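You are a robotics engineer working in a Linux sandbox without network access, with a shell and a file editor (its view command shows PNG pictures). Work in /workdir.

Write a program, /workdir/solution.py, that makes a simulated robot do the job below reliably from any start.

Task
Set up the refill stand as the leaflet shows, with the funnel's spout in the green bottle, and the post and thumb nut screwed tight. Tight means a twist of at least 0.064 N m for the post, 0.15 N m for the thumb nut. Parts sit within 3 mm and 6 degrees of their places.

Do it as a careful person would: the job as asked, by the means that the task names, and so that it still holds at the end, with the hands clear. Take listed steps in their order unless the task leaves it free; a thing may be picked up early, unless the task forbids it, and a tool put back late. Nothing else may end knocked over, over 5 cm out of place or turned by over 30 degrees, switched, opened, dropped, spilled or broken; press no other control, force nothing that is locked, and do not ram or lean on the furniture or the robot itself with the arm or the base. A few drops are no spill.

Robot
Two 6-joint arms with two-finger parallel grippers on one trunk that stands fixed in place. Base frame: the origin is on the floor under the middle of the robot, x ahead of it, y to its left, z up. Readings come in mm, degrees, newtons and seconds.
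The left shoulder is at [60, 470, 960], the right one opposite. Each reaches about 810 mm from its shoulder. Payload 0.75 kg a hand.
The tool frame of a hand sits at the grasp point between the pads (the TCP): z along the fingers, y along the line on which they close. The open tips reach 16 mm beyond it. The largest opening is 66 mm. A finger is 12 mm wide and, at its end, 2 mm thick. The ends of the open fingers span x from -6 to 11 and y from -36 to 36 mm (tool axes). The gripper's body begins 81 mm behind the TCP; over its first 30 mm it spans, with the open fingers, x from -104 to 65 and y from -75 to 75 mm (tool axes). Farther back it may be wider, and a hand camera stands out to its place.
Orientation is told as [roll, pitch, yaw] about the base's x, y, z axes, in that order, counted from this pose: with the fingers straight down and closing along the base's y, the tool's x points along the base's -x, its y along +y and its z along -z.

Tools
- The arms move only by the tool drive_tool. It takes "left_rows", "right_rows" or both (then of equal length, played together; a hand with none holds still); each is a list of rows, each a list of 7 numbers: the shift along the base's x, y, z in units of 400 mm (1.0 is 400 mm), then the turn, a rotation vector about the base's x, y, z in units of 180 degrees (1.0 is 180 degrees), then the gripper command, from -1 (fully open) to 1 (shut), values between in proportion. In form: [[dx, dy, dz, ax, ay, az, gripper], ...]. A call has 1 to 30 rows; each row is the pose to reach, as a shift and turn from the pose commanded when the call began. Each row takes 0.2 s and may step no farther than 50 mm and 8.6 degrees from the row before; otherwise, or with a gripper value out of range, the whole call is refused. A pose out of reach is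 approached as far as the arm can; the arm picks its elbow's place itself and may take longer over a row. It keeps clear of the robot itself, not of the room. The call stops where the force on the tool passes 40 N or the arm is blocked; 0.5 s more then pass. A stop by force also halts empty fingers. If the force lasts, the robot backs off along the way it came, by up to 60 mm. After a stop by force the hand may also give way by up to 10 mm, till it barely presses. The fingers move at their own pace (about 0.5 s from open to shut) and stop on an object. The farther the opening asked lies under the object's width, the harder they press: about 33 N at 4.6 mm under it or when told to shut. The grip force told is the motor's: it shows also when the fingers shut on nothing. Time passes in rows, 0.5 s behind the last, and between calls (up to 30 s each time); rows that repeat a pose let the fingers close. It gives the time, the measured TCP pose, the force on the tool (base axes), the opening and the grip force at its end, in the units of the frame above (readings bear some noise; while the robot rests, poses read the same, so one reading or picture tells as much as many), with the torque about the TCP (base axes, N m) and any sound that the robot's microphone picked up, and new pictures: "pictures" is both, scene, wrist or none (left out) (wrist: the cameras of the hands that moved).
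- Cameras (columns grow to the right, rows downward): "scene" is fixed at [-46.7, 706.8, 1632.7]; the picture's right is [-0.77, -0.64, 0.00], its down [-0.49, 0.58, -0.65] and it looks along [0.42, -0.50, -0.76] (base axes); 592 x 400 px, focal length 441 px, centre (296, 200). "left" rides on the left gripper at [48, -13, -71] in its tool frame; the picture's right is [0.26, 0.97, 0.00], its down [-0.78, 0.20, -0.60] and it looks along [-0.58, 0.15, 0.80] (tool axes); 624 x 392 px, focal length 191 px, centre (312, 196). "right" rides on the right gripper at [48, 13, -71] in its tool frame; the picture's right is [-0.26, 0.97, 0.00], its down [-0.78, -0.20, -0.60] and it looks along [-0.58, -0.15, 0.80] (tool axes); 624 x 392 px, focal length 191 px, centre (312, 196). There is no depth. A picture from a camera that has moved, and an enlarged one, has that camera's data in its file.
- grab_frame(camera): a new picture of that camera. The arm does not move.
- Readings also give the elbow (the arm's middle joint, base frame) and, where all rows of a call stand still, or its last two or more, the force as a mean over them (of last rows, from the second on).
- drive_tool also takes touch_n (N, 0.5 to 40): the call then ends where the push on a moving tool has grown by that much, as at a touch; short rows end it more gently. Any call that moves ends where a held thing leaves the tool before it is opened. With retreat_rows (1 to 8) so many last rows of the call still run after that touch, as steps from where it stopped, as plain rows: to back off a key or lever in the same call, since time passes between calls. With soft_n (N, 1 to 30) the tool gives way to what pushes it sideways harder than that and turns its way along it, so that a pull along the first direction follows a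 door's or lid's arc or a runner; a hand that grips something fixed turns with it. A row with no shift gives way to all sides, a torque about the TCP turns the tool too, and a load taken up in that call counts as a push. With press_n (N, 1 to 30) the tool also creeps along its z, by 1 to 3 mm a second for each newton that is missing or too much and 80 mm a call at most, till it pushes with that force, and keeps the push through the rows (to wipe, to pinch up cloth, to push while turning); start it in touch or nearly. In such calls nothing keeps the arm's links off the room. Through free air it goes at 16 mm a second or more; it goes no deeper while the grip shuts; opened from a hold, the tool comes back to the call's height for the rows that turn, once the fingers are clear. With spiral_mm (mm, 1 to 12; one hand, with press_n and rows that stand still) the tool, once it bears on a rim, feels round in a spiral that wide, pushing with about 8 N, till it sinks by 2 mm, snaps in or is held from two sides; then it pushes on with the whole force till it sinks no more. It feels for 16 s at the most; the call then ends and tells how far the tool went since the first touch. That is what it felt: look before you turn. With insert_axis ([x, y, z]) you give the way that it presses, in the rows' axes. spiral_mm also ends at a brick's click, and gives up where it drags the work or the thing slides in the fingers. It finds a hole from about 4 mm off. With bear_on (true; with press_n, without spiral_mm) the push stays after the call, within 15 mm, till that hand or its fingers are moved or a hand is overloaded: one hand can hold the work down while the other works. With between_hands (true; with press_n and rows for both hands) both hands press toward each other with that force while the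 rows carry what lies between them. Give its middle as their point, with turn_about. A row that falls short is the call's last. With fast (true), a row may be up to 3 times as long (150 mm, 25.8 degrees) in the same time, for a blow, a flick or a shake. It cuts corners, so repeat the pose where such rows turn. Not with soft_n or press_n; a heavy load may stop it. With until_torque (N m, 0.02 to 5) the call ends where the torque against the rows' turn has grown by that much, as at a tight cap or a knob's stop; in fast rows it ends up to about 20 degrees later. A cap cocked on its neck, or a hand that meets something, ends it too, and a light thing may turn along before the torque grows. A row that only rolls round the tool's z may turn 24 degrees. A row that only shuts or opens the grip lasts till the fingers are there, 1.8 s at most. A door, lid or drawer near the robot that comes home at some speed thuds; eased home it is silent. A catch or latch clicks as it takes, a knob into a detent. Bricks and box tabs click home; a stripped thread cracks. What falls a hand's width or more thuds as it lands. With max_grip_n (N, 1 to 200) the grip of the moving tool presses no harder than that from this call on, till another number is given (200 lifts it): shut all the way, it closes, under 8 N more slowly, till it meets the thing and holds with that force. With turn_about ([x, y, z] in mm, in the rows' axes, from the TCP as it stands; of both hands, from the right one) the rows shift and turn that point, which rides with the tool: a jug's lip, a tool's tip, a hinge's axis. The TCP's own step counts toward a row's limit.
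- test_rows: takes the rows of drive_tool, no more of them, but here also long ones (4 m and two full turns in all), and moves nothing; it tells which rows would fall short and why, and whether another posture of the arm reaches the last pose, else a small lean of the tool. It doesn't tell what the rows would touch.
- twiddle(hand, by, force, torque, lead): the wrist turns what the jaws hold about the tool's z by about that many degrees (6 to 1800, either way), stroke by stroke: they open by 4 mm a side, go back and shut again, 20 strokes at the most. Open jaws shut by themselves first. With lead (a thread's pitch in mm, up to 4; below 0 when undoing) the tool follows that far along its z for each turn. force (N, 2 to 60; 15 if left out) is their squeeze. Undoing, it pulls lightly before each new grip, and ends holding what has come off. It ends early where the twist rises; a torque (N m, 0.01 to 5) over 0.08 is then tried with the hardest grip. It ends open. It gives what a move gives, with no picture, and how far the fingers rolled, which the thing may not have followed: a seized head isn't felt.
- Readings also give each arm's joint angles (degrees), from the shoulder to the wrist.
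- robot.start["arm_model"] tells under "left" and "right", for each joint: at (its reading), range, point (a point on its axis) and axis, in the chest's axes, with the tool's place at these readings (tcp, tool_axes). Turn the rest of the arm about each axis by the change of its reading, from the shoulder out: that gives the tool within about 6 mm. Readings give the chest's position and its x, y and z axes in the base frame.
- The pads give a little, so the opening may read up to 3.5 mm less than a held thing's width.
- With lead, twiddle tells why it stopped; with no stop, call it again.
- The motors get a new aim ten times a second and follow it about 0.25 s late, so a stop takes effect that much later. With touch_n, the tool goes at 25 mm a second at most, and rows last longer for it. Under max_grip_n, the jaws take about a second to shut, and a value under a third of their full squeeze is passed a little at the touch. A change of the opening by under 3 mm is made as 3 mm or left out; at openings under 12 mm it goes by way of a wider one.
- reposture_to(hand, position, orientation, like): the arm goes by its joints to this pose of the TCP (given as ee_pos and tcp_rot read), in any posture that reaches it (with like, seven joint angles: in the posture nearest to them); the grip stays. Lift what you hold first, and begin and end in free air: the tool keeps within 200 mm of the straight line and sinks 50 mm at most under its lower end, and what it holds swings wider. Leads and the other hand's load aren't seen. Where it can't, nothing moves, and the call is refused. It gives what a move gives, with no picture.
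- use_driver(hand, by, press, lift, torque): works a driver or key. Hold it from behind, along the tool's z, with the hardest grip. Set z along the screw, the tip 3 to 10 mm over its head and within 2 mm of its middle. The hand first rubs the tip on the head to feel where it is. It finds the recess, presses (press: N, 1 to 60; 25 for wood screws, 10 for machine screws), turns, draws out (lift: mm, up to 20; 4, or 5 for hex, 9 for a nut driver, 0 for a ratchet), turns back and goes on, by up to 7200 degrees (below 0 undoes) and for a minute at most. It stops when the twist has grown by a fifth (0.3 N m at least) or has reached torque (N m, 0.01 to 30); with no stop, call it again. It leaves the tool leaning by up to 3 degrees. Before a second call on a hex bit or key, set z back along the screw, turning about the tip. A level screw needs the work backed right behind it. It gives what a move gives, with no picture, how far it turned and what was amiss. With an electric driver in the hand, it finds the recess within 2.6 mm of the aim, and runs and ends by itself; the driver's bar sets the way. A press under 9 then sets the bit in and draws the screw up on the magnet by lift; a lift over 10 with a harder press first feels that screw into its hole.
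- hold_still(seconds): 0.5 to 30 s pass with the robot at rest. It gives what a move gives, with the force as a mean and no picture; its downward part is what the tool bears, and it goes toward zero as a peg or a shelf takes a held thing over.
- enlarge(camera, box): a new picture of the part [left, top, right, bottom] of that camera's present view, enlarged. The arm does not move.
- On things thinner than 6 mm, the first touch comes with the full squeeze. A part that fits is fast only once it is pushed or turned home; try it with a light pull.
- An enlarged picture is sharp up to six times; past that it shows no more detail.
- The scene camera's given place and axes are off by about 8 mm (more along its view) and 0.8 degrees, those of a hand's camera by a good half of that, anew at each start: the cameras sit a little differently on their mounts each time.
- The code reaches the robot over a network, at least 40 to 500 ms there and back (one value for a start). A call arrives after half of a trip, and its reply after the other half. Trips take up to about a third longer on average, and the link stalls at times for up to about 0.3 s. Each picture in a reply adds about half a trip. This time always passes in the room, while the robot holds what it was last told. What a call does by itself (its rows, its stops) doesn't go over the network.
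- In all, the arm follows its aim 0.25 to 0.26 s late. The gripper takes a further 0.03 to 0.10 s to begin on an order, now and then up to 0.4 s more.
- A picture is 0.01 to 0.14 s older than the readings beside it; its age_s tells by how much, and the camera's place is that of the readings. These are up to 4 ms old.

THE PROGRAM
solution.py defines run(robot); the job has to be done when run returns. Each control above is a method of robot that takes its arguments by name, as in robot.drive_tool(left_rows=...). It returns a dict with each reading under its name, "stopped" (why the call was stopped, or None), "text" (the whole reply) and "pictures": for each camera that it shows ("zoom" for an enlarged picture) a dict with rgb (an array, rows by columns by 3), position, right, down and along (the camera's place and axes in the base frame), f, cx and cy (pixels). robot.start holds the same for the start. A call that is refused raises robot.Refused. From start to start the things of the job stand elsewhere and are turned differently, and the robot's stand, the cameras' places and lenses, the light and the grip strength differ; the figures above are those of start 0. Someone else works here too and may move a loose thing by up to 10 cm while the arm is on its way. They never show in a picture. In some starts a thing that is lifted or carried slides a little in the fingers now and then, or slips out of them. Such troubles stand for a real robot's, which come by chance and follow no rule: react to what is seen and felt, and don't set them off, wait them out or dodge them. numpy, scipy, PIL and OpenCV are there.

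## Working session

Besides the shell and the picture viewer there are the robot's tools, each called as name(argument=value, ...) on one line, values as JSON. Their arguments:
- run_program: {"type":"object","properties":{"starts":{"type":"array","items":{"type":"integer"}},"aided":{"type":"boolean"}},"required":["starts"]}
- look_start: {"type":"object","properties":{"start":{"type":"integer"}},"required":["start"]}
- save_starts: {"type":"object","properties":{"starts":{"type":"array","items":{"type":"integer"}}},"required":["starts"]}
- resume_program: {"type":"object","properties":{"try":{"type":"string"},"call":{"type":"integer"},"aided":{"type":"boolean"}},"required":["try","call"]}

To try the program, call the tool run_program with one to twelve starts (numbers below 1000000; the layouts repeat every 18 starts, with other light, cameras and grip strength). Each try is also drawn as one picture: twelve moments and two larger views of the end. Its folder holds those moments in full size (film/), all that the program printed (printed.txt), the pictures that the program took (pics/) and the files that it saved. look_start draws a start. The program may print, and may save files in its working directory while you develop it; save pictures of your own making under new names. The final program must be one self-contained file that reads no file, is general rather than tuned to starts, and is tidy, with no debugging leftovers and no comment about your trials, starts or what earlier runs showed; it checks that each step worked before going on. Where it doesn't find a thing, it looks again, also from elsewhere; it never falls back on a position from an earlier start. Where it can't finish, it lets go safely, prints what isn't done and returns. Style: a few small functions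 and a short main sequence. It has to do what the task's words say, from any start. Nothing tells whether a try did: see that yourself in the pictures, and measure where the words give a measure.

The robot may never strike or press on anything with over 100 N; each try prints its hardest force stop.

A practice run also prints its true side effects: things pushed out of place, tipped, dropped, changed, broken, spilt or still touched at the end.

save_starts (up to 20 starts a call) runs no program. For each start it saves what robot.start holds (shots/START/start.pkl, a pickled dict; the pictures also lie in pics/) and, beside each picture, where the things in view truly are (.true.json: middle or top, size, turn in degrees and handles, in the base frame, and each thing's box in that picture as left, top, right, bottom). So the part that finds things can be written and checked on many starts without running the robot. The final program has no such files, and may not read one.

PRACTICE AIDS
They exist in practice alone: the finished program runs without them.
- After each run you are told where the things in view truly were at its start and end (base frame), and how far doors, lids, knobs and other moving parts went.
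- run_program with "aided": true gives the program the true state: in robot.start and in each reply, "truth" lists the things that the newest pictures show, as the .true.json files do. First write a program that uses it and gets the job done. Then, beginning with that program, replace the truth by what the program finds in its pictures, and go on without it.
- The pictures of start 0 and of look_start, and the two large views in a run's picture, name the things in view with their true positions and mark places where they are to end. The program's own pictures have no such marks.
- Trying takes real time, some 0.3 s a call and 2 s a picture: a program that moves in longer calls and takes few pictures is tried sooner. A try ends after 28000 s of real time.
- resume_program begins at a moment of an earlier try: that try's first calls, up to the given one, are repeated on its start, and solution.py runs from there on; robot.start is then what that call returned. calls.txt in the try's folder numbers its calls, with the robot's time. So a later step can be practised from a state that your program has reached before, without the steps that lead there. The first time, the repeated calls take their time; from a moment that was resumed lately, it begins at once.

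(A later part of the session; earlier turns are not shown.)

```bash
cd /workdir; cat src/h_job.py
```

```text
# ---------------------------------------------------------------- the job

class Seat(collections.namedtuple('Seat', 'mate local drop')):
    """A place on another thing, and how far a part sinks into it from the first touch."""

    def pose(self, belief):
        return belief[self.mate] @ self.local

    def shifted(self, d):
        return Seat(self.mate, self.local @ pose(d), self.drop - d[2])

    def raised(self, height):
        return self.shifted(height * UP)


SEATS = {name: Seat(mate, pose([x, 0, z]), drop) for name, mate, x, z, drop in [
    ('post', 'foot', STUD, 16, 14), ('sleeve', 'foot', STUD, 16, 166), ('cup', 'foot', RECESS, 10.5, 6),
    ('bottle', 'cup', 0, 4, 20), ('ring arm', 'foot', STUD, 134, 48), ('thumb nut', 'foot', STUD, 164, 18),
    ('funnel', 'ring arm', RECESS - STUD, -39.7, 50), ('strainer', 'funnel', 0, 73.7, 10),
    ('lid', 'strainer', 0, 13.6, 7)]}
HOLDERS = {'post': Seat('post board', pose([-45, 65, BOARD]), 45), 'funnel': Seat('funnel board', pose([55, 60, 14]), 48)}
# For each threaded part: the length of its thread, and in N m the twist that ends a stroke and the least at a slip.
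THREADS = {'post': (4, 0.06, 0.05), 'thumb nut': (7, 0.1, 0.18)}
STEPS = [('survey', 'table'), ('position', 'foot'),
         *((verb, name) for name in SEATS for verb in ('mount', 'screw')[:1 + (name in THREADS)]), ('inspect', 'stand')]
OWN = {'right': ['post board', 'foot', 'post', 'sleeve', 'ring arm', 'thumb nut'],
       'left': ['funnel board', 'leaflet', 'cup', 'bottle', 'strainer', 'funnel', 'lid']}
VIEWS = {'right': [(260, -300, 0, 0), (330, -310, 0, 12), (290, -130, 20, 8), (250, -400, -15, 5), (420, -200, 10, 28)],
         'left': [(260, 200, 0, 0), (330, 210, 0, 12), (290, 70, -20, 8), (250, 300, 15, 5), (420, 130, -10, 28)]}


def parking(side):
    return pose([240, 0.95 * SHOULDER[side][1], 1070], aim(0))


def overview(side):
    return [pose([x, y, 1040], aim(azimuth, tilt)) for x, y, azimuth, tilt in VIEWS[side]]


def alike(name, A, B):
    """Whether two poses of a thing are about the same."""
    return cKDTree(apply(A, SKIN[name])).query(apply(B, SKIN[name]))[0].max() < 8


def first_seat(name):
    """Where a part is set: a threaded one on the start of its thread."""
    return SEATS[name].raised(THREADS.get(name, [0])[0])


class Job:
    def __init__(self, robot):
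        self.belief, self.done = Belief(), set()
        self.arms = {side: Arm(robot, self.belief, side) for side in SIDES}

    def todo(self):
        return [step for step in STEPS if step not in self.done]

    def holder(self):
        return next((arm for arm in self.arms.values() if arm.held), None)

    def away(self):
        """The arms that are not parked."""
        return [arm for arm in self.arms.values() if norm(arm.tool[:3, 3] - parking(arm.side)[:3, 3]) > 60]

    def use(self, side):
        """Gives an arm, with the other one out of its way."""
        for arm in self.away():
            if arm.side != side:
                arm.travel(parking(arm.side))
        return self.arms.get(side)

    # ---- looking

    def views(self, side, poses):
        arm, pics = self.use(side), []
        arm.fingers(66)
        for T in poses:
            arm.travel(T)
            arm.calibrate()
            pics += arm.pictures()
        return pics

    def survey(self, _):
        belief, pics = self.belief, {}
        belief.anchor.clear()
        for side in SIDES:
            pics[side], board = self.views(side, overview(side)), OWN[side][0]
            if not (find(belief, pics[side][:2], board) or find(belief, pics[side], board)):
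                raise Trouble('the %s is not found' % board)
            observe(belief, pics[side][2:], [board])
        if find(belief, pics['right'], 'foot'):
            tie(belief, pics['left'], 'foot')
        for side in SIDES:
            observe(belief, pics[side], list(belief.anchor))
        belief.pin()
        unsure = [name for side in SIDES for name in OWN[side]
                  if name not in belief and find(belief, pics[side], name, self.hints(name)) < SURE - 0.03]
        for name in filter(SEATS.__contains__, unsure):
            with contextlib.suppress(Trouble):
                self.review(name)

    def hints(self, name):
        """The seats in which a part may be sitting."""
        due = name in SEATS and all(('mount', n) in self.done for n in itertools.takewhile(name.__ne__, SEATS))
        seats = HOLDERS.get(name), due and first_seat(name), due and name in THREADS and SEATS[name]
        return [seat.pose(self.belief) for seat in seats if seat and seat.mate in self.belief]

    def captive(self, name):
        """Whether a part is threaded on the stand or has another one on top of it."""
        if name in OWN['right']:
            return ('screw' if name in THREADS else 'mount', name) in self.done
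        return any(seat.mate == name and ('mount', part) in self.done for part, seat in SEATS.items())

    def play(self, name):
        """How far a thing may have strayed, along and about its parent's axes."""
        parent = self.belief.anchor[name][0]
        if parent in SIDES:
            return [5, 1, 5, 2, 9, 2]
        if self.captive(name):
            return [.5, .5, 2, 1, 1, 12]
        return [7, 7, 2, 2, 2, 5] if name in SEATS and (parent or name != 'post') else [7, 7, 0, 0, 0, 5]

    def refind(self, pics, name, surely_gone):
        """Finds a thing anew, and reopens the step that its new place undoes."""
        belief = self.belief
        before, was = belief.state(), [belief[name]] if name in belief else []
        if self.captive(name):
            if name == 'ring arm':
                swung = rank(clues(belief, pics, name), [was[0] @ pose(R=rz(a)) for a in range(0, 360, 4)], 0)[0][1]
                belief.move(name, swung)
            score, state = search(belief, pics, name, self.play(name))
            belief.restore(state if score > SURE else before)
        elif find(belief, pics, name, was + self.hints(name), fallen=True) < SURE and not surely_gone:
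            belief.restore(before)
        elif not (was and name in belief and alike(name, was[0], belief[name])):
            self.done.discard(('mount', name))
            if name == 'foot' and ('screw', 'thumb nut') not in self.done:
                self.done.discard(('position', 'foot'))
        elif ('mount', name) in self.done:
            belief.restore(before)

    def review(self, name):
        """Looks round where a thing was, then from afar, and finds anew whatever is not where it was."""
        belief, busy = self.belief, self.holder()
        place = middle(belief, name if name in belief else OWN['right' if name in OWN['right'] else 'left'][0])
        sides = sorted((s for s in SIDES if not self.arms[s].held), key=lambda s: norm(place - SHOULDER[s]))
        for side, poses in [(sides[0], plan_views(belief, sides[0], place))] + [(s, overview(s)) for s in sides]:
            pics = self.views(side, poses)
            belief.age(side)
            for n in filter(belief.__contains__, (*BOARDS, 'foot')):
                belief.loosen(n, [1.5, 1.5, 0, 0, 0, 1])
            for group in ('foot', *BOARDS), reversed(SEATS):
                scores = observe(belief, pics, [n for n in belief.anchor if n != 'leaflet'])
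                note('review', name, scores)
                for n in group:
                    score = likeness(belief, scores, n, n != name)
                    if score < (SURE + 0.06 if n == name else LIKE) and n != (busy and busy.held):
                        self.refind(pics, n, n == name and score < LIKE and n not in BOARDS)
            if name in belief and 'foot' in belief:
                return
        raise Trouble('the %s is not found' % name, name)

    def inspect(self, _):
        self.review('lid')
        self.check_ring()
        if len(self.todo()) > 1:
            raise Trouble('the %s is out of its seat' % self.todo()[0][1])

    def see(self, arm, name, place=None):
        """Looks, and insists that the thing and the foot are about where they are believed to be."""
        belief = self.belief
        if arm.held:
            belief.loosen(arm.held, [1, .3, 1, .5, 2, .5])
        size = 8 + norm(np.ptp(SKIN[name], axis=0)) / 2.4
        scores = arm.look((middle(belief, name), size) if place is None else (place, 45))
        for n in {name: 0, 'foot': 0} if place is not None else [name]:
            score = likeness(belief, scores, n, n == 'foot')
            if score < SURE:
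                again, state = search(belief, arm.pics, n, self.play(n))
                note('again', n, again)
                if again > max(SURE if score > LIKE else 0.55, score + 0.06):
                    belief.restore(state)
                elif score < LIKE and not (n == arm.held and arm.holds()):
                    raise Trouble('the %s is not where it was' % n, n)
        if arm.held == 'post':
            follow_slide(belief, arm.pics)
        if place is None and proves_flipped(belief, arm.pics, name):
            raise Trouble('the %s is the other way up' % name, name)

    def offset(self, name, seat):
        """A part's pose in the frame of a seat."""
        return inv(seat.pose(self.belief)) @ self.belief[name]

    def sits(self, name, seat):
        T = self.offset(name, seat)
        note('sits', name, T[:3, 3], angle(T[:3, 2], UP), bearing(T[:, 0]))
        beside, above, lean = (5, 4.5, 10) if name in OWN['right'] else (3, 3, 5)
        swung = name == 'ring arm' and abs(self.ring_miss()) > 35
        return norm(T[:2, 3]) < beside and -25 < T[2, 3] < above and angle(T[:3, 2], UP) < lean and not swung

    # ---- the foot

    def push(self, push, length):
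        """Pushes the foot with the shut fingers or drags it by its stud; false if it does not get far."""
        belief, (place, direction), plan = self.belief, PUSHES[push], plan_push(self.belief, push, length)
        if not plan:
            note('no plan', push)
            return False
        arm, free_way = self.use(plan.side), STANDOFF * (not plan.width)
        arm.fingers(plan.width)
        arm.travel(shift(belief['foot'] @ plan.grasp, 45 * UP))
        for height in (20, 0):
            self.see(arm, 'foot')
            arm.reach(shift(belief['foot'] @ plan.grasp, height * UP), 1.5)
        if plan.width and not 4 < arm.squeeze(HARD) < 12:
            raise Trouble('the stud is not gripped', 'foot')
        foot = belief['foot']
        way = arm.shove(foot @ plan.grasp, foot[:3, :3] @ direction, free_way + length) @ foot[:3, :3] - free_way * direction
        arm.fingers(plan.width)
        arm.line(shift(arm.tool, 55 * UP), mm=15)
        if way @ direction > 0:
            belief.move('foot', foot @ pushed(place, way / norm(way), norm(way)))
        note('pushed', push, length, way @ direction, belief['foot'][:3, 3], bearing(belief['foot'][:, 0]), way)
        belief.loosen('foot', [6, 6, .1, .1, .1, 5])
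        self.see(arm, 'foot')
        note('   seen', belief['foot'][:3, 3], bearing(belief['foot'][:, 0]))
        return way @ direction > 0.4 * length

    def position(self, _):
        """Frees the foot of parts that touch it, and brings it to where both hands can work on it."""
        belief, barred = self.belief, []
        for name in loose_parts(belief):
            if foot_gaps(belief['foot'], shadow(belief, [name])).min() < 8:
                self.set_aside(name)
        for _ in range(30):
            series = push_series(belief, barred)
            if not series:
                break
            if not self.push(*series[0]):
                barred.append(marks(belief['foot'])[series[0][0]])
        note('awkward', awkwardness(belief['foot']))

    # ---- moving parts

    def approach(self, arm, name, grasp, width, extra=()):
        """Brings the open fingers round a thing from clear of it, looking and lining up twice on the way."""
        clear = np.clip(26 - apply(inv(grasp), SKIN[name])[:, 2].min(), 50, 75)
        arm.fingers(opening(width))
        arm.travel(backed(self.belief[name] @ grasp, clear), extra)
        for start, end in (clear, 22), (22, 0):
            self.see(arm, name)
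            goal = self.belief[name] @ grasp
            note('aside by', name, start, (inv(goal) @ arm.tool)[:3, 3])
            if norm((inv(goal) @ arm.tool)[:2, 3]) > 6:
                arm.must(arm.line(backed(goal, start)))
            arm.reach(backed(goal, end), 1.2)

    def grasp(self, arm, name, plan):
        self.approach(arm, name, plan.grasp, plan.width)
        T, arm.width = self.belief[name], plan.width
        arm.squeeze(HARD if name in OWN['right'] else GENTLE)
        if not arm.holds():
            raise Trouble('the %s is not gripped' % name, name)
        off = (inv(arm.tool) @ T @ plan.grasp)[1, 3]
        self.belief.put(name, shift(T, -off * arm.tool[:3, 1]), [2, 1, 1.5, 2, 3, 2], arm.side)
        arm.held, arm.source = name, arm.tool

    def lift(self, arm):
        arm.must(arm.line(shift(arm.tool, rise(self.belief, arm.held, self.belief[arm.held]) * UP), mm=9))

    def pick(self, name, plan):
        """Gives the arm of the plan with the part in its hand, lifted clear or taken over from the other hand."""
        note('plan', name, plan[:2], angle(plan.grasp[:3, 2], -UP), plan.width, plan.giver and 'relay')
        if plan.giver:
            giver, arm = self.pick(name, plan.giver), self.arms[plan.side]
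            giver.travel(plan.meeting)
            self.see(giver, name)
            self.grasp(arm, name, plan)
            giver.let_go()
            giver.travel(parking(giver.side), [apply(self.belief[name], SKIN[name])])
        else:
            arm = self.use(plan.side)
            self.grasp(arm, name, plan)
            self.lift(arm)
        self.see(arm, name)
        note('in hand', (inv(arm.tool) @ self.belief[name])[:3, 3], (inv(arm.tool) @ self.belief[name])[:3, 2], arm.gap)
        if Scene(self.belief, name).thing(name, self.belief[name]) < 5:  # it has slid down in the fingers
            note('LIFT AGAIN')
            self.lift(arm)
        return arm

    def over(self, arm, seat, height):
        """The tool's pose that has the held part upright at this height over a seat."""
        T = self.offset(arm.held, seat)
        R = np.eye(3) if arm.held == 'ring arm' else swing(T[:3, 2], UP) @ T[:3, :3]
        return seat.pose(self.belief) @ pose(height * UP, R) @ inv(self.belief[arm.held]) @ arm.tool

    def lower(self, arm, seat):
        """Lowers the held part till it bears; where it catches, the push grows a little and leans toward the axis."""
        at, catches, against = self.offset(arm.held, seat)[:3, 3], 0, np.zeros(3)
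        axes = seat.pose(self.belief)[:3, :3]
        home, lowest = shift(arm.tool, -axes @ at), at[2]
        while catches < 4 and lowest > -12:
            goal = against + max(lowest - 7 - 1.5 * catches, min(lowest, 0) - 5) * UP
            arm.must(arm.line(shift(home, axes @ goal), mm=4, free=False))
            at, push = self.offset(arm.held, seat)[:3, 3], arm.reply[arm.side + '_force'][2]
            catches, lowest = (catches + 1) * (lowest - at[2] < 1.5), min(lowest, at[2])
            against = np.clip(against - at * [1, 1, 0], -4, 4) * (catches > 0)
            note('down', at, arm.reply[arm.side + '_force'], catches)
            if push > (7 if at[2] > seat.drop - 2.5 else 16) or at[2] < 2 and (catches or push > 6):
                return

    def insert(self, arm, seat):
        """Lines the held part up over a seat and lowers it; where it stops short, lifts it and aims a little aside."""
        belief, name, tool, aside = self.belief, arm.held, plan_place(arm, seat), np.zeros(3)

        def look():
            self.see(arm, name, apply(seat.pose(belief), seat.drop * UP))
            return self.offset(name, seat)[:3, 3]

        if tool is None:
            raise Trouble('the %s cannot be set down as it is held' % name)
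        arm.travel(seat.raised(seat.drop + 22).pose(belief) @ tool)
        at = look()
        for attempt in range(8):
            free, goal = at[2] > seat.drop - 7, seat.shifted(aside)
            arm.must(arm.line(self.over(arm, goal, (seat.drop if free else at[2]) + 7), mm=6, free=free))
            look()
            if free:
                arm.hover((inv(arm.tool) @ belief[name])[:3, 3], apply(goal.pose(belief), (seat.drop + 2.5) * UP))
            note('lined up', int(free) * 1., self.offset(name, seat)[:3, 3], angle(self.offset(name, seat)[:3, 2], UP), aside)
            self.lower(arm, goal)
            belief.loosen(name, np.ones(6))
            belief.loosen('foot', [.7, .7, 0, 0, 0, .5])
            at = look()
            note('seen', self.offset(name, seat)[:3, 3], angle(self.offset(name, seat)[:3, 2], UP))
            if norm(at[:2]) > 20:
                raise Trouble('the %s has turned in the fingers' % name)
            if at[2] < max(2.5, min(15, seat.drop) * (0.6 if attempt else 0.33)):
                return
            missed = at[2] > seat.drop - 7 and norm(at[:2]) > 1.2
            aside = np.clip(aside - at * [.7, .7, 0], -2.5, 2.5) if missed else (1.1 + attempt / 9) * rz(137 * attempt)[:, 0]
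        raise Trouble('the %s does not go in' % name)

    def release(self, arm, parent=None):
        name, T = arm.held, self.belief[arm.held]
        self.belief.put(name, T, [1.5, 1.5, 2, 1.5, 1.5, 2], parent)
        arm.ease()
        arm.let_go()
        self.see(arm, name)

    def spots(self, name):
        """Free seats on the table and the boards, the handiest first."""
        belief, out = self.belief, [HOLDERS[name]] if name in HOLDERS else []
        places = grid((max(240, shadow(belief, BOARDS)[:, 0].min()), 480), (-350, 350), 15)
        rim = places[:, None] + [rz(a)[:, 0] * (np.abs(SKIN[name][:, 0]).max() + 10) for a in range(0, 360, 30)]
        places[:, 2] = floor_at(belief, places)
        tubes = [seat.pose(belief)[:3, 3] for seat in HOLDERS.values()]
        others = np.vstack([shadow(belief, [n for n in belief.anchor if n not in (name, *BOARDS)]), *tubes])
        room = cKDTree(others[:, :2]).query(places[:, :2])[0] - np.abs(SKIN[name][:, 0]).max()
        score = np.minimum(room, 70) - norm(places - belief[name][:3, 3], axis=1) / 12
        score[(np.ptp(floor_at(belief, rim), axis=1) > 0) | (room < 15)] = -np.inf
        while len(out) < 6 and score.max() > -np.inf and name not in HOLDERS:
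            place = places[score.argmax()]
            out += [Seat('post board', inv(belief['post board']) @ pose(place, rz(yaw)), 3)
                    for yaw in range(0, 360, 90 if name == 'ring arm' else 360)]
            score[norm(places - place, axis=1) < 60] = -np.inf
        return out

    def set_aside(self, name, planners=(plan_move, plan_relay), then=None):
        """Stands a part upright on a free spot, from which it can be brought to the seat then; false if it can't."""
        belief = self.belief
        for planner, spot in itertools.product(planners, self.spots(name)):
            plan = planner(belief, name, belief[name], spot)
            note('aside', spot.pose(belief)[:3, 3], plan and plan[:2])
            if plan and (then is None or plan_move(belief, name, spot.pose(belief), then)):
                arm = self.pick(name, plan)
                self.insert(arm, spot)
                self.release(arm)
                return True
        return False

    def fetch(self, name, seat):
        """Gives an arm that holds the part so that it can go into the seat."""
        belief = self.belief
        for planner in plan_move, plan_relay:
            plan = planner(belief, name, belief[name], seat)
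            if not plan and self.set_aside(name, [planner], seat):
                plan = plan_move(belief, name, belief[name], seat)
            if plan:
                return self.pick(name, plan)
        self.done.discard(('position', 'foot'))
        raise Trouble('no hand can bring the %s to its place' % name, name)

    def set_in(self, name, seat):
        arm = self.holder() or self.fetch(name, seat)
        self.insert(self.use(arm.side), seat)
        self.release(arm, 'foot')
        if not self.sits(name, seat):
            raise Trouble('the %s does not sit right' % name, name)

    def mount(self, name):
        belief, seat = self.belief, first_seat(name)
        if self.holder() or not self.sits(name, seat):
            self.set_in(name, seat)
            if name == 'thumb nut' and self.offset(name, seat)[2, 3] < -4.5:
                self.turn_nut_over()
        belief.put(name, belief[name], [.5, .5, .5, .5, .5, 1], 'foot')
        if name == 'funnel':
            self.check_ring()

    def turn_nut_over(self):
        """The nut's thread takes only one way up, and its two faces look alike."""
        turn_over(self.belief, 'thumb nut')
        self.set_in('thumb nut', first_seat('thumb nut'))

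    # ---- screwing

    def ring_miss(self):
        """The angle by which the ring arm points past the recess."""
        return bearing(self.offset('ring arm', SEATS['ring arm'])[:, 0])

    def check_ring(self, limit=2.5):
        if abs(self.ring_miss()) > limit:
            self.done.discard(('screw', 'thumb nut'))
            raise Trouble('the ring is not over the bottle')

    def centre_ring(self, helper):
        """Has the hand that holds the ring swing it over the recess."""
        belief, length = self.belief, RECESS - STUD
        for _ in range(15):
            belief.loosen('ring arm', [0, 0, .1, .5, .5, 1.5])
            self.see(helper, 'ring arm', apply(belief['ring arm'], [length, 0, -20]))
            T, before, miss = belief['ring arm'], helper.tool[:3, 3], self.ring_miss()
            note('ring miss', miss)
            if abs(miss) > 0.6:
                step = rz(-np.clip(miss, -8, 8))[:, 0] - [1, 0, 0]
                helper.settle(np.zeros(3), before + T[:3, :3] @ step * length, 0.6, 3)
                belief.move('ring arm', T @ pose(R=rz(np.degrees((helper.tool[:3, 3] - before) @ T[:3, 1] / length))))
            if abs(miss) < 4:
                return

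    def regrip(self, arm, name, roll, left, helper=None):
        """Opens, turns the wrist back, and grips again right on the axis, with left mm of thread to go."""
        belief, seat, (height, arm.width) = self.belief, SEATS[name], TWIST_GRIPS[name]
        arm.fingers(arm.width + 14)
        arm.must(arm.roll(roll))
        belief.loosen('foot', [2, 2, .05, .05, .05, 1.5])
        belief.put(name, seat.raised(left).pose(belief), [.3, .3, 1.2 if helper else 0.4, .5, .5, 1], 'foot')
        if helper:
            self.centre_ring(helper)
        self.see(arm, 'foot', apply(seat.pose(belief), height * UP))
        miss = arm.settle(8 * UP, apply(seat.pose(belief), (height + 1.5 + left / 2) * UP), 0.6, 4)
        note('regrip', miss, self.offset(name, seat)[:3, 3])
        if miss > 5 or abs(arm.squeeze(HARD) - arm.width + 1) > 2.5:
            raise Trouble('the %s is not gripped' % name, name)

    def wind(self, arm, name, left, helper):
        """Turns a part down the last mm of its thread, stroke by stroke; the thin post has to feel tight twice.

        Gives whether it is tight, and whether the last stroke ran free."""
        belief, seat, (length, twist, enough) = self.belief, SEATS[name], THREADS[name]
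        home, felt = seat.pose(belief)[:3, 3], False
        for _ in range(length + 7):
            self.regrip(arm, name, -150, left, helper)
            creep = (seat.pose(belief)[:3, 3] - home) * [1, 1, 0]
            free = arm.roll(150, -1.8 * UP - creep * min(0.6, 4 / (norm(creep) + 1e-6)), until_torque=twist)
            note('stroke', free, arm.q[5], creep, arm.reply['right_moment'], arm.droop)
            if not arm.holds():
                raise Trouble('the fingers slid off the %s' % name, name)
            left = max(0, left - (arm.q[5] + 150) / 290)
            if not free or left == 0 and not helper:
                self.regrip(arm, name, -30, left, helper)
                felt, before = arm.tighten(enough), felt or helper
                if felt and before:
                    return True, False
        return False, free

    def screw(self, name):
        belief, seat, length, width = self.belief, SEATS[name], THREADS[name][0], TWIST_GRIPS[name][1]
        for part in 'lid', 'strainer', 'funnel':
            if part in belief.family('foot') and self.sits(part, SEATS[part]):
                self.done.discard(('mount', part))
                self.set_aside(part)
        arm, helper = self.use('right'), self.arms['left'] if name != 'post' else None
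        left = np.clip(self.offset(name, seat)[2, 3], 0, length) if helper else length
        belief.put(name, seat.raised(left).pose(belief), [.3, .3, 1, .5, .5, 1], 'foot')
        self.approach(arm, name, plan_twist(belief, arm.side, name), width)
        if helper:
            self.approach(helper, 'ring arm', plan_steady(belief, helper.side), 46, [apply(belief['post'], SWEEP)])
            if abs(helper.squeeze(8) - 45) > 4:
                raise Trouble('the ring is not gripped', 'ring arm')
            if left < 3 and abs(self.ring_miss()) > 0.9:
                self.regrip(arm, name, 100, left)
                arm.roll(-100, 0.7 * UP)
        tight, spins = self.wind(arm, name, left, helper)
        arm.fingers(opening(width))
        belief.loosen('foot', [2, 2, .05, .05, .05, 1.5])
        belief.put(name, seat.pose(belief), [.3, .3, .3, .3, .3, 1], 'foot')
        if helper:
            helper.let_go(66)
            belief.loosen('ring arm', [0, 0, .1, .5, .5, 1.5])
            self.see(helper, 'ring arm')
            helper.travel(parking(helper.side), [apply(belief['post'], SWEEP)])
            note('ring miss', self.ring_miss())
        arm.line(backed(arm.tool, 50), mm=12)
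        self.see(arm, 'foot')
        if not tight:
            if helper and spins:
                self.turn_nut_over()
            raise Trouble('the %s is not tight' % name)
        if helper:
            self.check_ring(1.3)

    # ---- coping

    def free_hands(self):
        """Draws the hands back and lifts what they hold clear; gives the name of a part that has left the fingers."""
        belief, dropped = self.belief, None
        for arm in self.arms.values():
            arm.pause()
            if arm.held and not arm.holds() and arm.squeeze(GENTLE) < 3:
                dropped, T = arm.held, belief[arm.held]
                belief.put(dropped, pose([T[0, 3], T[1, 3], TABLE + BOARD]), [2, 2, 2, 2, 2, 2])
                arm.held = None
        for arm in self.away():
            if not arm.held:
                arm.let_go(min(66, max(arm.gap + 16, opening(arm.width))))
        if self.holder() and self.holder().tool[2, 3] < 1050:
            self.lift(self.holder())
        return dropped

    def unload(self):
        """Sets a held part down on a free spot, or else back where it was taken."""
        arm = self.holder() and self.use(self.holder().side)
        if arm:
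            spot = next((spot for spot in self.spots(arm.held) if plan_place(arm, spot) is not None), None)
            if spot:
                self.insert(arm, spot)
            else:
                arm.travel(shift(arm.source, 65 * UP))
                arm.line(arm.source, mm=8, free=False)
            self.release(arm)

    def recover(self, lost, failures):
        """Gets the hands out of a trouble and looks again at the thing that it was about."""
        lost, arm = self.free_hands() or lost, self.holder()
        if arm and (failures > 1 or lost != arm.held):
            self.unload()
        if lost in SHAPES and not self.holder():
            self.review(lost)

    def work(self):
        """Takes the steps in their order. After a trouble it looks again and goes on with the first step not done."""
        failures, lost = collections.Counter(), None
        while self.todo() and failures[self.todo()[0]] < 14:
            verb, name = step = self.todo()[0]
            try:
                if lost:
                    self.recover(lost, failures[step])
                    lost = None
                else:
                    note('STEP', *step)
                    getattr(self, verb)(name)
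                    self.done.add(step)
            except Exception as trouble:
                print('Trying again: %s.' % trouble)
                note('TROUBLE', trouble, getattr(trouble, 'about', None) if isinstance(trouble, Trouble) else __import__('traceback').format_exc())
                lost = getattr(trouble, 'about', None) or lost or name
                failures[step] += 1

    def finish(self):
        """Empties and parks the hands."""
        for _ in range(3):
                if self.todo():
                    self.free_hands()
                    self.unload()
                return self.use(None)


def run(robot):
    job = Job(robot)
    job.work()
    job.finish()
    print('Not done: %s.' % ', '.join('%s the %s' % step for step in job.todo()) if job.todo() else 'The stand is set up.')
```

View /workdir/runs/054_start175/film.png

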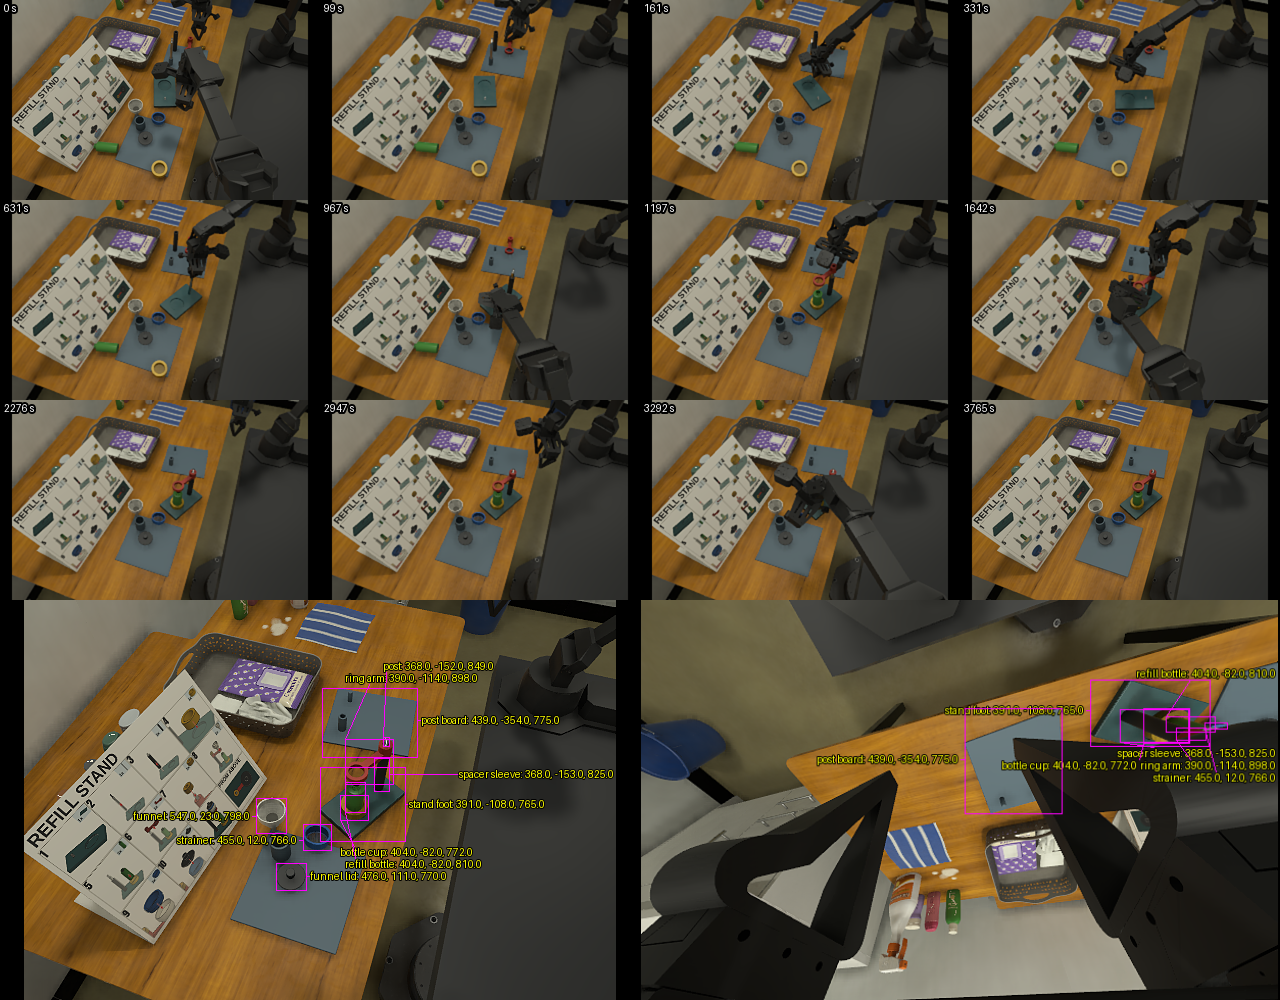

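```bash
cd /workdir; grep -n -i "left the tool\|thud\|sound" runs/054_start175/calls.txt | cut -c1-260 | head -20; sed -n 1,5p runs/054_start175/calls.txt | cut -c1-300; cat tools/pics.py; cat src/e_arm.py
```

```text
1 1.0 s reposture_to
2 2.2 s reposture_to
3 5.3 s drive_tool
4 7.1 s drive_tool
5 12.4 s drive_tool
"""pics.py RUN:START call call ... -> v/a.png : the program's own pictures at these calls (a-b: all zooms/wides in the range)"""
import sys,glob,os,cv2,numpy as np
d='/workdir/runs/'+sys.argv[1].replace(':','_start')
calls=[int(l.split()[0]) for l in open(d+'/calls.txt') if l.split()[-1] in('grab_frame','enlarge')]
files=sorted((f for f in glob.glob(d+'/pics/*.png') if not os.path.basename(f).startswith('000')),key=lambda f:int(os.path.basename(f).split('_')[0]))
print(len(calls),len(files));m=dict(zip(calls,files));want=[]
for a in sys.argv[2:]:
    if '-' in a:
        lo,hi=a.rstrip('wz').split('-');want+=[c for c in calls if int(lo)<=c<=int(hi) and (a[-1] not in 'wz' or ('zoom' in m[c])==(a[-1]=='z'))]
    else: want.append(min(calls,key=lambda c:abs(c-int(a))))
n=len(want);cols=2 if n<=4 else 3 if n<=9 else 4;w=1248//cols;h=int(w*392/624);ims=[]
for c in want:
    im=cv2.resize(cv2.imread(m[c]),(w,h),interpolation=cv2.INTER_AREA);cv2.putText(im,'%d %s'%(c,os.path.basename(m[c])[:-4]),(4,16),0,.5,(0,255,255),1);ims.append(im)
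ims+=[ims[0]*0]*(-n%cols)
cv2.imwrite('/workdir/v/a.png',np.vstack([np.hstack(ims[i:i+cols]) for i in range(0,len(ims),cols)]))
# ---------------------------------------------------------------- moving an arm

FRICTION = np.array([.15, .6, .42, .22, .2, .05])
GENTLE, HARD = 20, 200  # grips in N
AMPLE = 0.25  # a twist in N m


def read_pose(reply, side):
    return pose(reply[side + '_ee_pos'], Rot.from_euler('xyz', reply[side + '_tcp_rot'], degrees=True).as_matrix() @ DOWN)


def steps(A, B, mm, deg):
    """The poses of a straight move from A to B."""
    d = between(A, B)
    n = int(max(norm(d[:3]) / mm, norm(d[3:]) / deg)) + 1
    return [nudge(A, d * (i + 1) / n) for i in range(n)]


class Arm:
    """An arm that is told true poses. Each joint's aim leads it by its droop and by its friction band."""

    def __init__(self, robot, belief, side):
        self.robot, self.belief, self.side = robot, belief, side
        self.grip, self.held, self.width, self.source, self.calibrated = -1., None, 0, None, False
        self.droop, self.slack, self.stop = np.zeros(6), np.zeros(6), None
        self.resume(robot.start)
        shot = robot.start['pictures'][side]
        U, _, V = np.linalg.svd(np.column_stack([shot['right'], shot['down'], shot['along']]))
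        belief.mount[side] = inv(read_pose(robot.start, side)) @ pose(shot['position'], U @ V)

    @property
    def tool(self):
        return self.belief[self.side]

    def take(self, reply):
        self.q = self.belief.motors[self.side] = inverse(self.side, read_pose(reply, self.side))
        self.gap, self.reply = reply[self.side + '_finger_gap'], reply

    def resume(self, reply):
        """Carries on after a call that leaves the commanded pose unknown, by commanding anew where the arm is."""
        self.take(reply)
        self.sent, self.slack = forward(self.side, self.q + self.droop), np.zeros(6)
        angles = Rot.from_matrix(self.sent[:3, :3] @ DOWN).as_euler('xyz', degrees=True)
        try:
            self.take(self.robot.reposture_to(hand=self.side, position=self.sent[:3, 3].tolist(),
                                              orientation=angles.tolist(), like=reply[self.side + '_joint angles']))
        except self.robot.Refused as refusal:
            note('REFUSED', refusal)
            self.sent, self.droop = forward(self.side, self.q), np.zeros(6)

    def must(self, done):
        if not done:
            raise Trouble('the %s arm %s' % (self.side, (self.stop or 'fell short').split(';')[0]))

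    def pause(self):
        self.take(self.robot.hold_still(seconds=0.5))

    def send(self, poses, **options):
        """Commands these poses; false if the arm was stopped on the way."""
        while poses:
            rows = [[*between(self.sent, T) / np.repeat([400, 180], 3), self.grip] for T in poses[:30]]
            try:
                reply = self.robot.drive_tool(**{self.side + '_rows': rows}, **options)
            except self.robot.Refused as refusal:
                raise Trouble('a move was refused: %s' % refusal)
            self.take(reply)
            self.sent, self.stop, poses = poses[:30][-1], reply['stopped'], poses[30:]
            if self.stop or 'as far as the arm can' in reply['text']:
                self.resume(reply)
                return not (self.stop or poses)
        return True

    def play(self, path, free=True, share=1., give=0):
        """Runs through these motor angles, leading them by what a load makes them give. Free air teaches the droop."""
        start, last, slack, poses = self.q, self.q, self.slack, [self.sent]
        for q in path:
            slack, last = np.clip(slack + (q - last) / 0.05, -1, 1), q
            lead = give + self.droop + FRICTION * (self.slack + share * (slack - self.slack))
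            poses += steps(poses[-1], forward(self.side, q + lead), 49, 8.4)
        done = self.send(poses[1:] + poses[-1:])
        if done and free:
            lead = inverse(self.side, self.sent) - self.q
            self.slack = np.where(np.abs(self.q - start) > 0.3, slack, np.clip((lead - self.droop) / FRICTION, -1, 1))
            self.droop = lead - FRICTION * self.slack
        elif done:
            self.slack = slack
        return done

    def ease(self):
        """Stops pressing."""
        self.play([self.q], free=False)

    def line(self, T, mm=20, **options):
        return self.play([self.belief.motors_for(self.side, P) for P in steps(self.tool, T, mm, 6)], **options)

    def settle(self, point, target, within=0.6, tries=8):
        """Brings a point of the tool's frame onto a target by the three large joints, which move most finely."""
        weight, droop = np.array([1, 1, 0.4]), self.droop
        for _ in range(tries):
            miss = (target - apply(self.tool, point)) * weight
            if norm(miss) < within or norm(self.reply[self.side + '_force']) > 18:
                break
            J = carry(jacobian(self.side, self.q)[0], self.tool[:3, :3] @ point)[:3, :3] * weight[:, None]
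            change = 0.8 * np.linalg.solve(J.T @ J + 0.5 * np.eye(3), J.T @ miss)
            self.must(self.play([self.q + np.r_[change, 0, 0, 0]], share=0.6))
            self.droop = np.clip(self.droop, droop - 2 * FRICTION, droop + 2 * FRICTION)
        return norm((target - apply(self.tool, point)) * weight)

    def hover(self, point, target):
        """Settles, and forgets what that has added to the droop: it is friction, and would drag the next move aside."""
        droop = self.droop
        self.settle(point, target)
        self.slack, self.droop = np.clip(self.slack + (self.droop - droop) / FRICTION, -1, 1), droop

    def reach(self, T, within):
        """Goes straight to T and insists on getting there."""
        droop = self.droop
        self.must(self.line(T, mm=10))
        if norm(T[:3, 3] - self.tool[:3, 3]) > 12 or self.settle(np.zeros(3), T[:3, 3], within, 4) > 3.5:
            self.droop = droop
            note('short by', between(self.tool, T))
            raise Trouble('something is in the way of the %s hand' % self.side)

    def shove(self, start, direction, length):
        """Pushes along a line from the pose start, as hard as it takes to keep going; gives the way that the tool went."""
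        gone, force, step = 0, 0, 10
        for _ in range(length // 3 + 8):
            (bend, soft), goal = bending(self.side, self.q, direction), min(gone + step, length + 2)
            moved = self.line(shift(start, goal * direction), mm=5, free=False, give=force * bend)
            way = self.tool[:3, 3] - start[:3, 3]
            gone, step = way @ direction, 10 if way @ direction > gone + 2.5 else 4
            note('shove', gone, force, soft, way - gone * direction, self.reply[self.side + '_force'])
            if not moved or gone > min(goal + 15, length - 3) or force > 22 or way[2] > 9:
                break
            force += min((goal - gone) / soft, 3) if step == 10 else 2.5
        self.resume(self.reply)
        return way * [1, 1, 0]

    def fingers(self, gap, **options):
        grip, self.grip = self.grip, float(np.clip(1 - gap / 33, -1, 1))
        if grip != self.grip or options:
            self.send([self.sent], **options)

    def squeeze(self, force):
        """Shuts the fingers; gives the width of what they hold."""
        self.fingers(0, max_grip_n=force)
        self.pause()
        return self.gap

    def holds(self):
        return -4.5 < self.gap - self.width < 2.5

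    def let_go(self, gap=None):
        """Opens the fingers and draws them back."""
        self.fingers(gap or opening(self.width))
        self.held = None
        self.line(backed(self.tool, 50), mm=12)

    def roll(self, to, move=np.zeros(3), **options):
        """Turns the last joint to this angle, while the tool shifts by move; false if it was stopped."""
        by = to - inverse(self.side, self.sent)[5]
        shares = np.linspace(0, 1, int(abs(by) / 23) + 2)[1:]
        return self.send([shift(self.sent @ pose(R=rz(by * s)), s * move) for s in shares], **options)

    def tighten(self, enough):
        """Turns on in small steps; true if the twist is ample, or if it is enough when the fingers slip."""
        felt = [0]
        while len(felt) < 12 and np.mean(felt[-2:]) < AMPLE:
            self.roll(inverse(self.side, self.sent)[5] + 7)
            self.pause()
            felt.append(self.reply[self.side + '_moment'][2])
        note('twist', np.array(felt))
        return np.mean(felt[-2:]) >= AMPLE or np.mean(felt[4:]) >= enough

    def travel(self, T, extra=()):
        if all(board in self.belief for board in BOARDS):
            return self.must(self.play(plan_way(self, T, extra)) and np.abs(between(self.tool, T)).max() < 35)
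        if self.tool[2, 3] < 1000:
            self.must(self.line(shift(self.tool, (1040 - self.tool[2, 3]) * UP), mm=40))
        self.must(self.play(joint_steps(self.q, self.belief.motors_for(self.side, T))))

    def shots(self, *spots):
        """A wide picture and one enlarged on each spot, a (place, radius)."""
        self.pause()
        wide = Picture(self.robot.grab_frame(camera=self.side)['pictures'][self.side], self.side, self.q)
        pics, camera = [wide], self.belief.camera(wide)[0]
        for place, radius in spots:
            local = apply(inv(camera), place)
            half = np.clip(wide.f * radius / max(local[2], 1), 33, 130) * wide.size / wide.size[1]
            centre = np.clip(wide.pixels(local), half, wide.size - half)
            corners = [int(v) for v in np.r_[centre - half, centre + half]]
            pics.append(Picture(self.robot.enlarge(camera=self.side, box=corners)['pictures']['zoom'], self.side, self.q))
        return pics

    def pictures(self, *spots):
        return [pic.mask_fingers(self.belief.mount[self.side], self.gap) for pic in self.shots(*spots)]

    def look(self, *spots):
        """Updates the belief from new pictures; gives how well each thing in view looks as it should."""
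        self.pics = self.pictures(*spots)
        self.belief.age(self.side)
        return observe(self.belief, self.pics, [n for n in self.belief.anchor if n != 'leaflet'])

    def calibrate(self):
        """Finds, once, how the camera sits on the hand."""
        if not self.calibrated:
            pics = self.shots((self.tool[:3, 3], 45))
            self.belief.mount[self.side], found = find_mount(pics, self.gap, self.belief.mount[self.side])
            self.calibrated = found > 0.7
```

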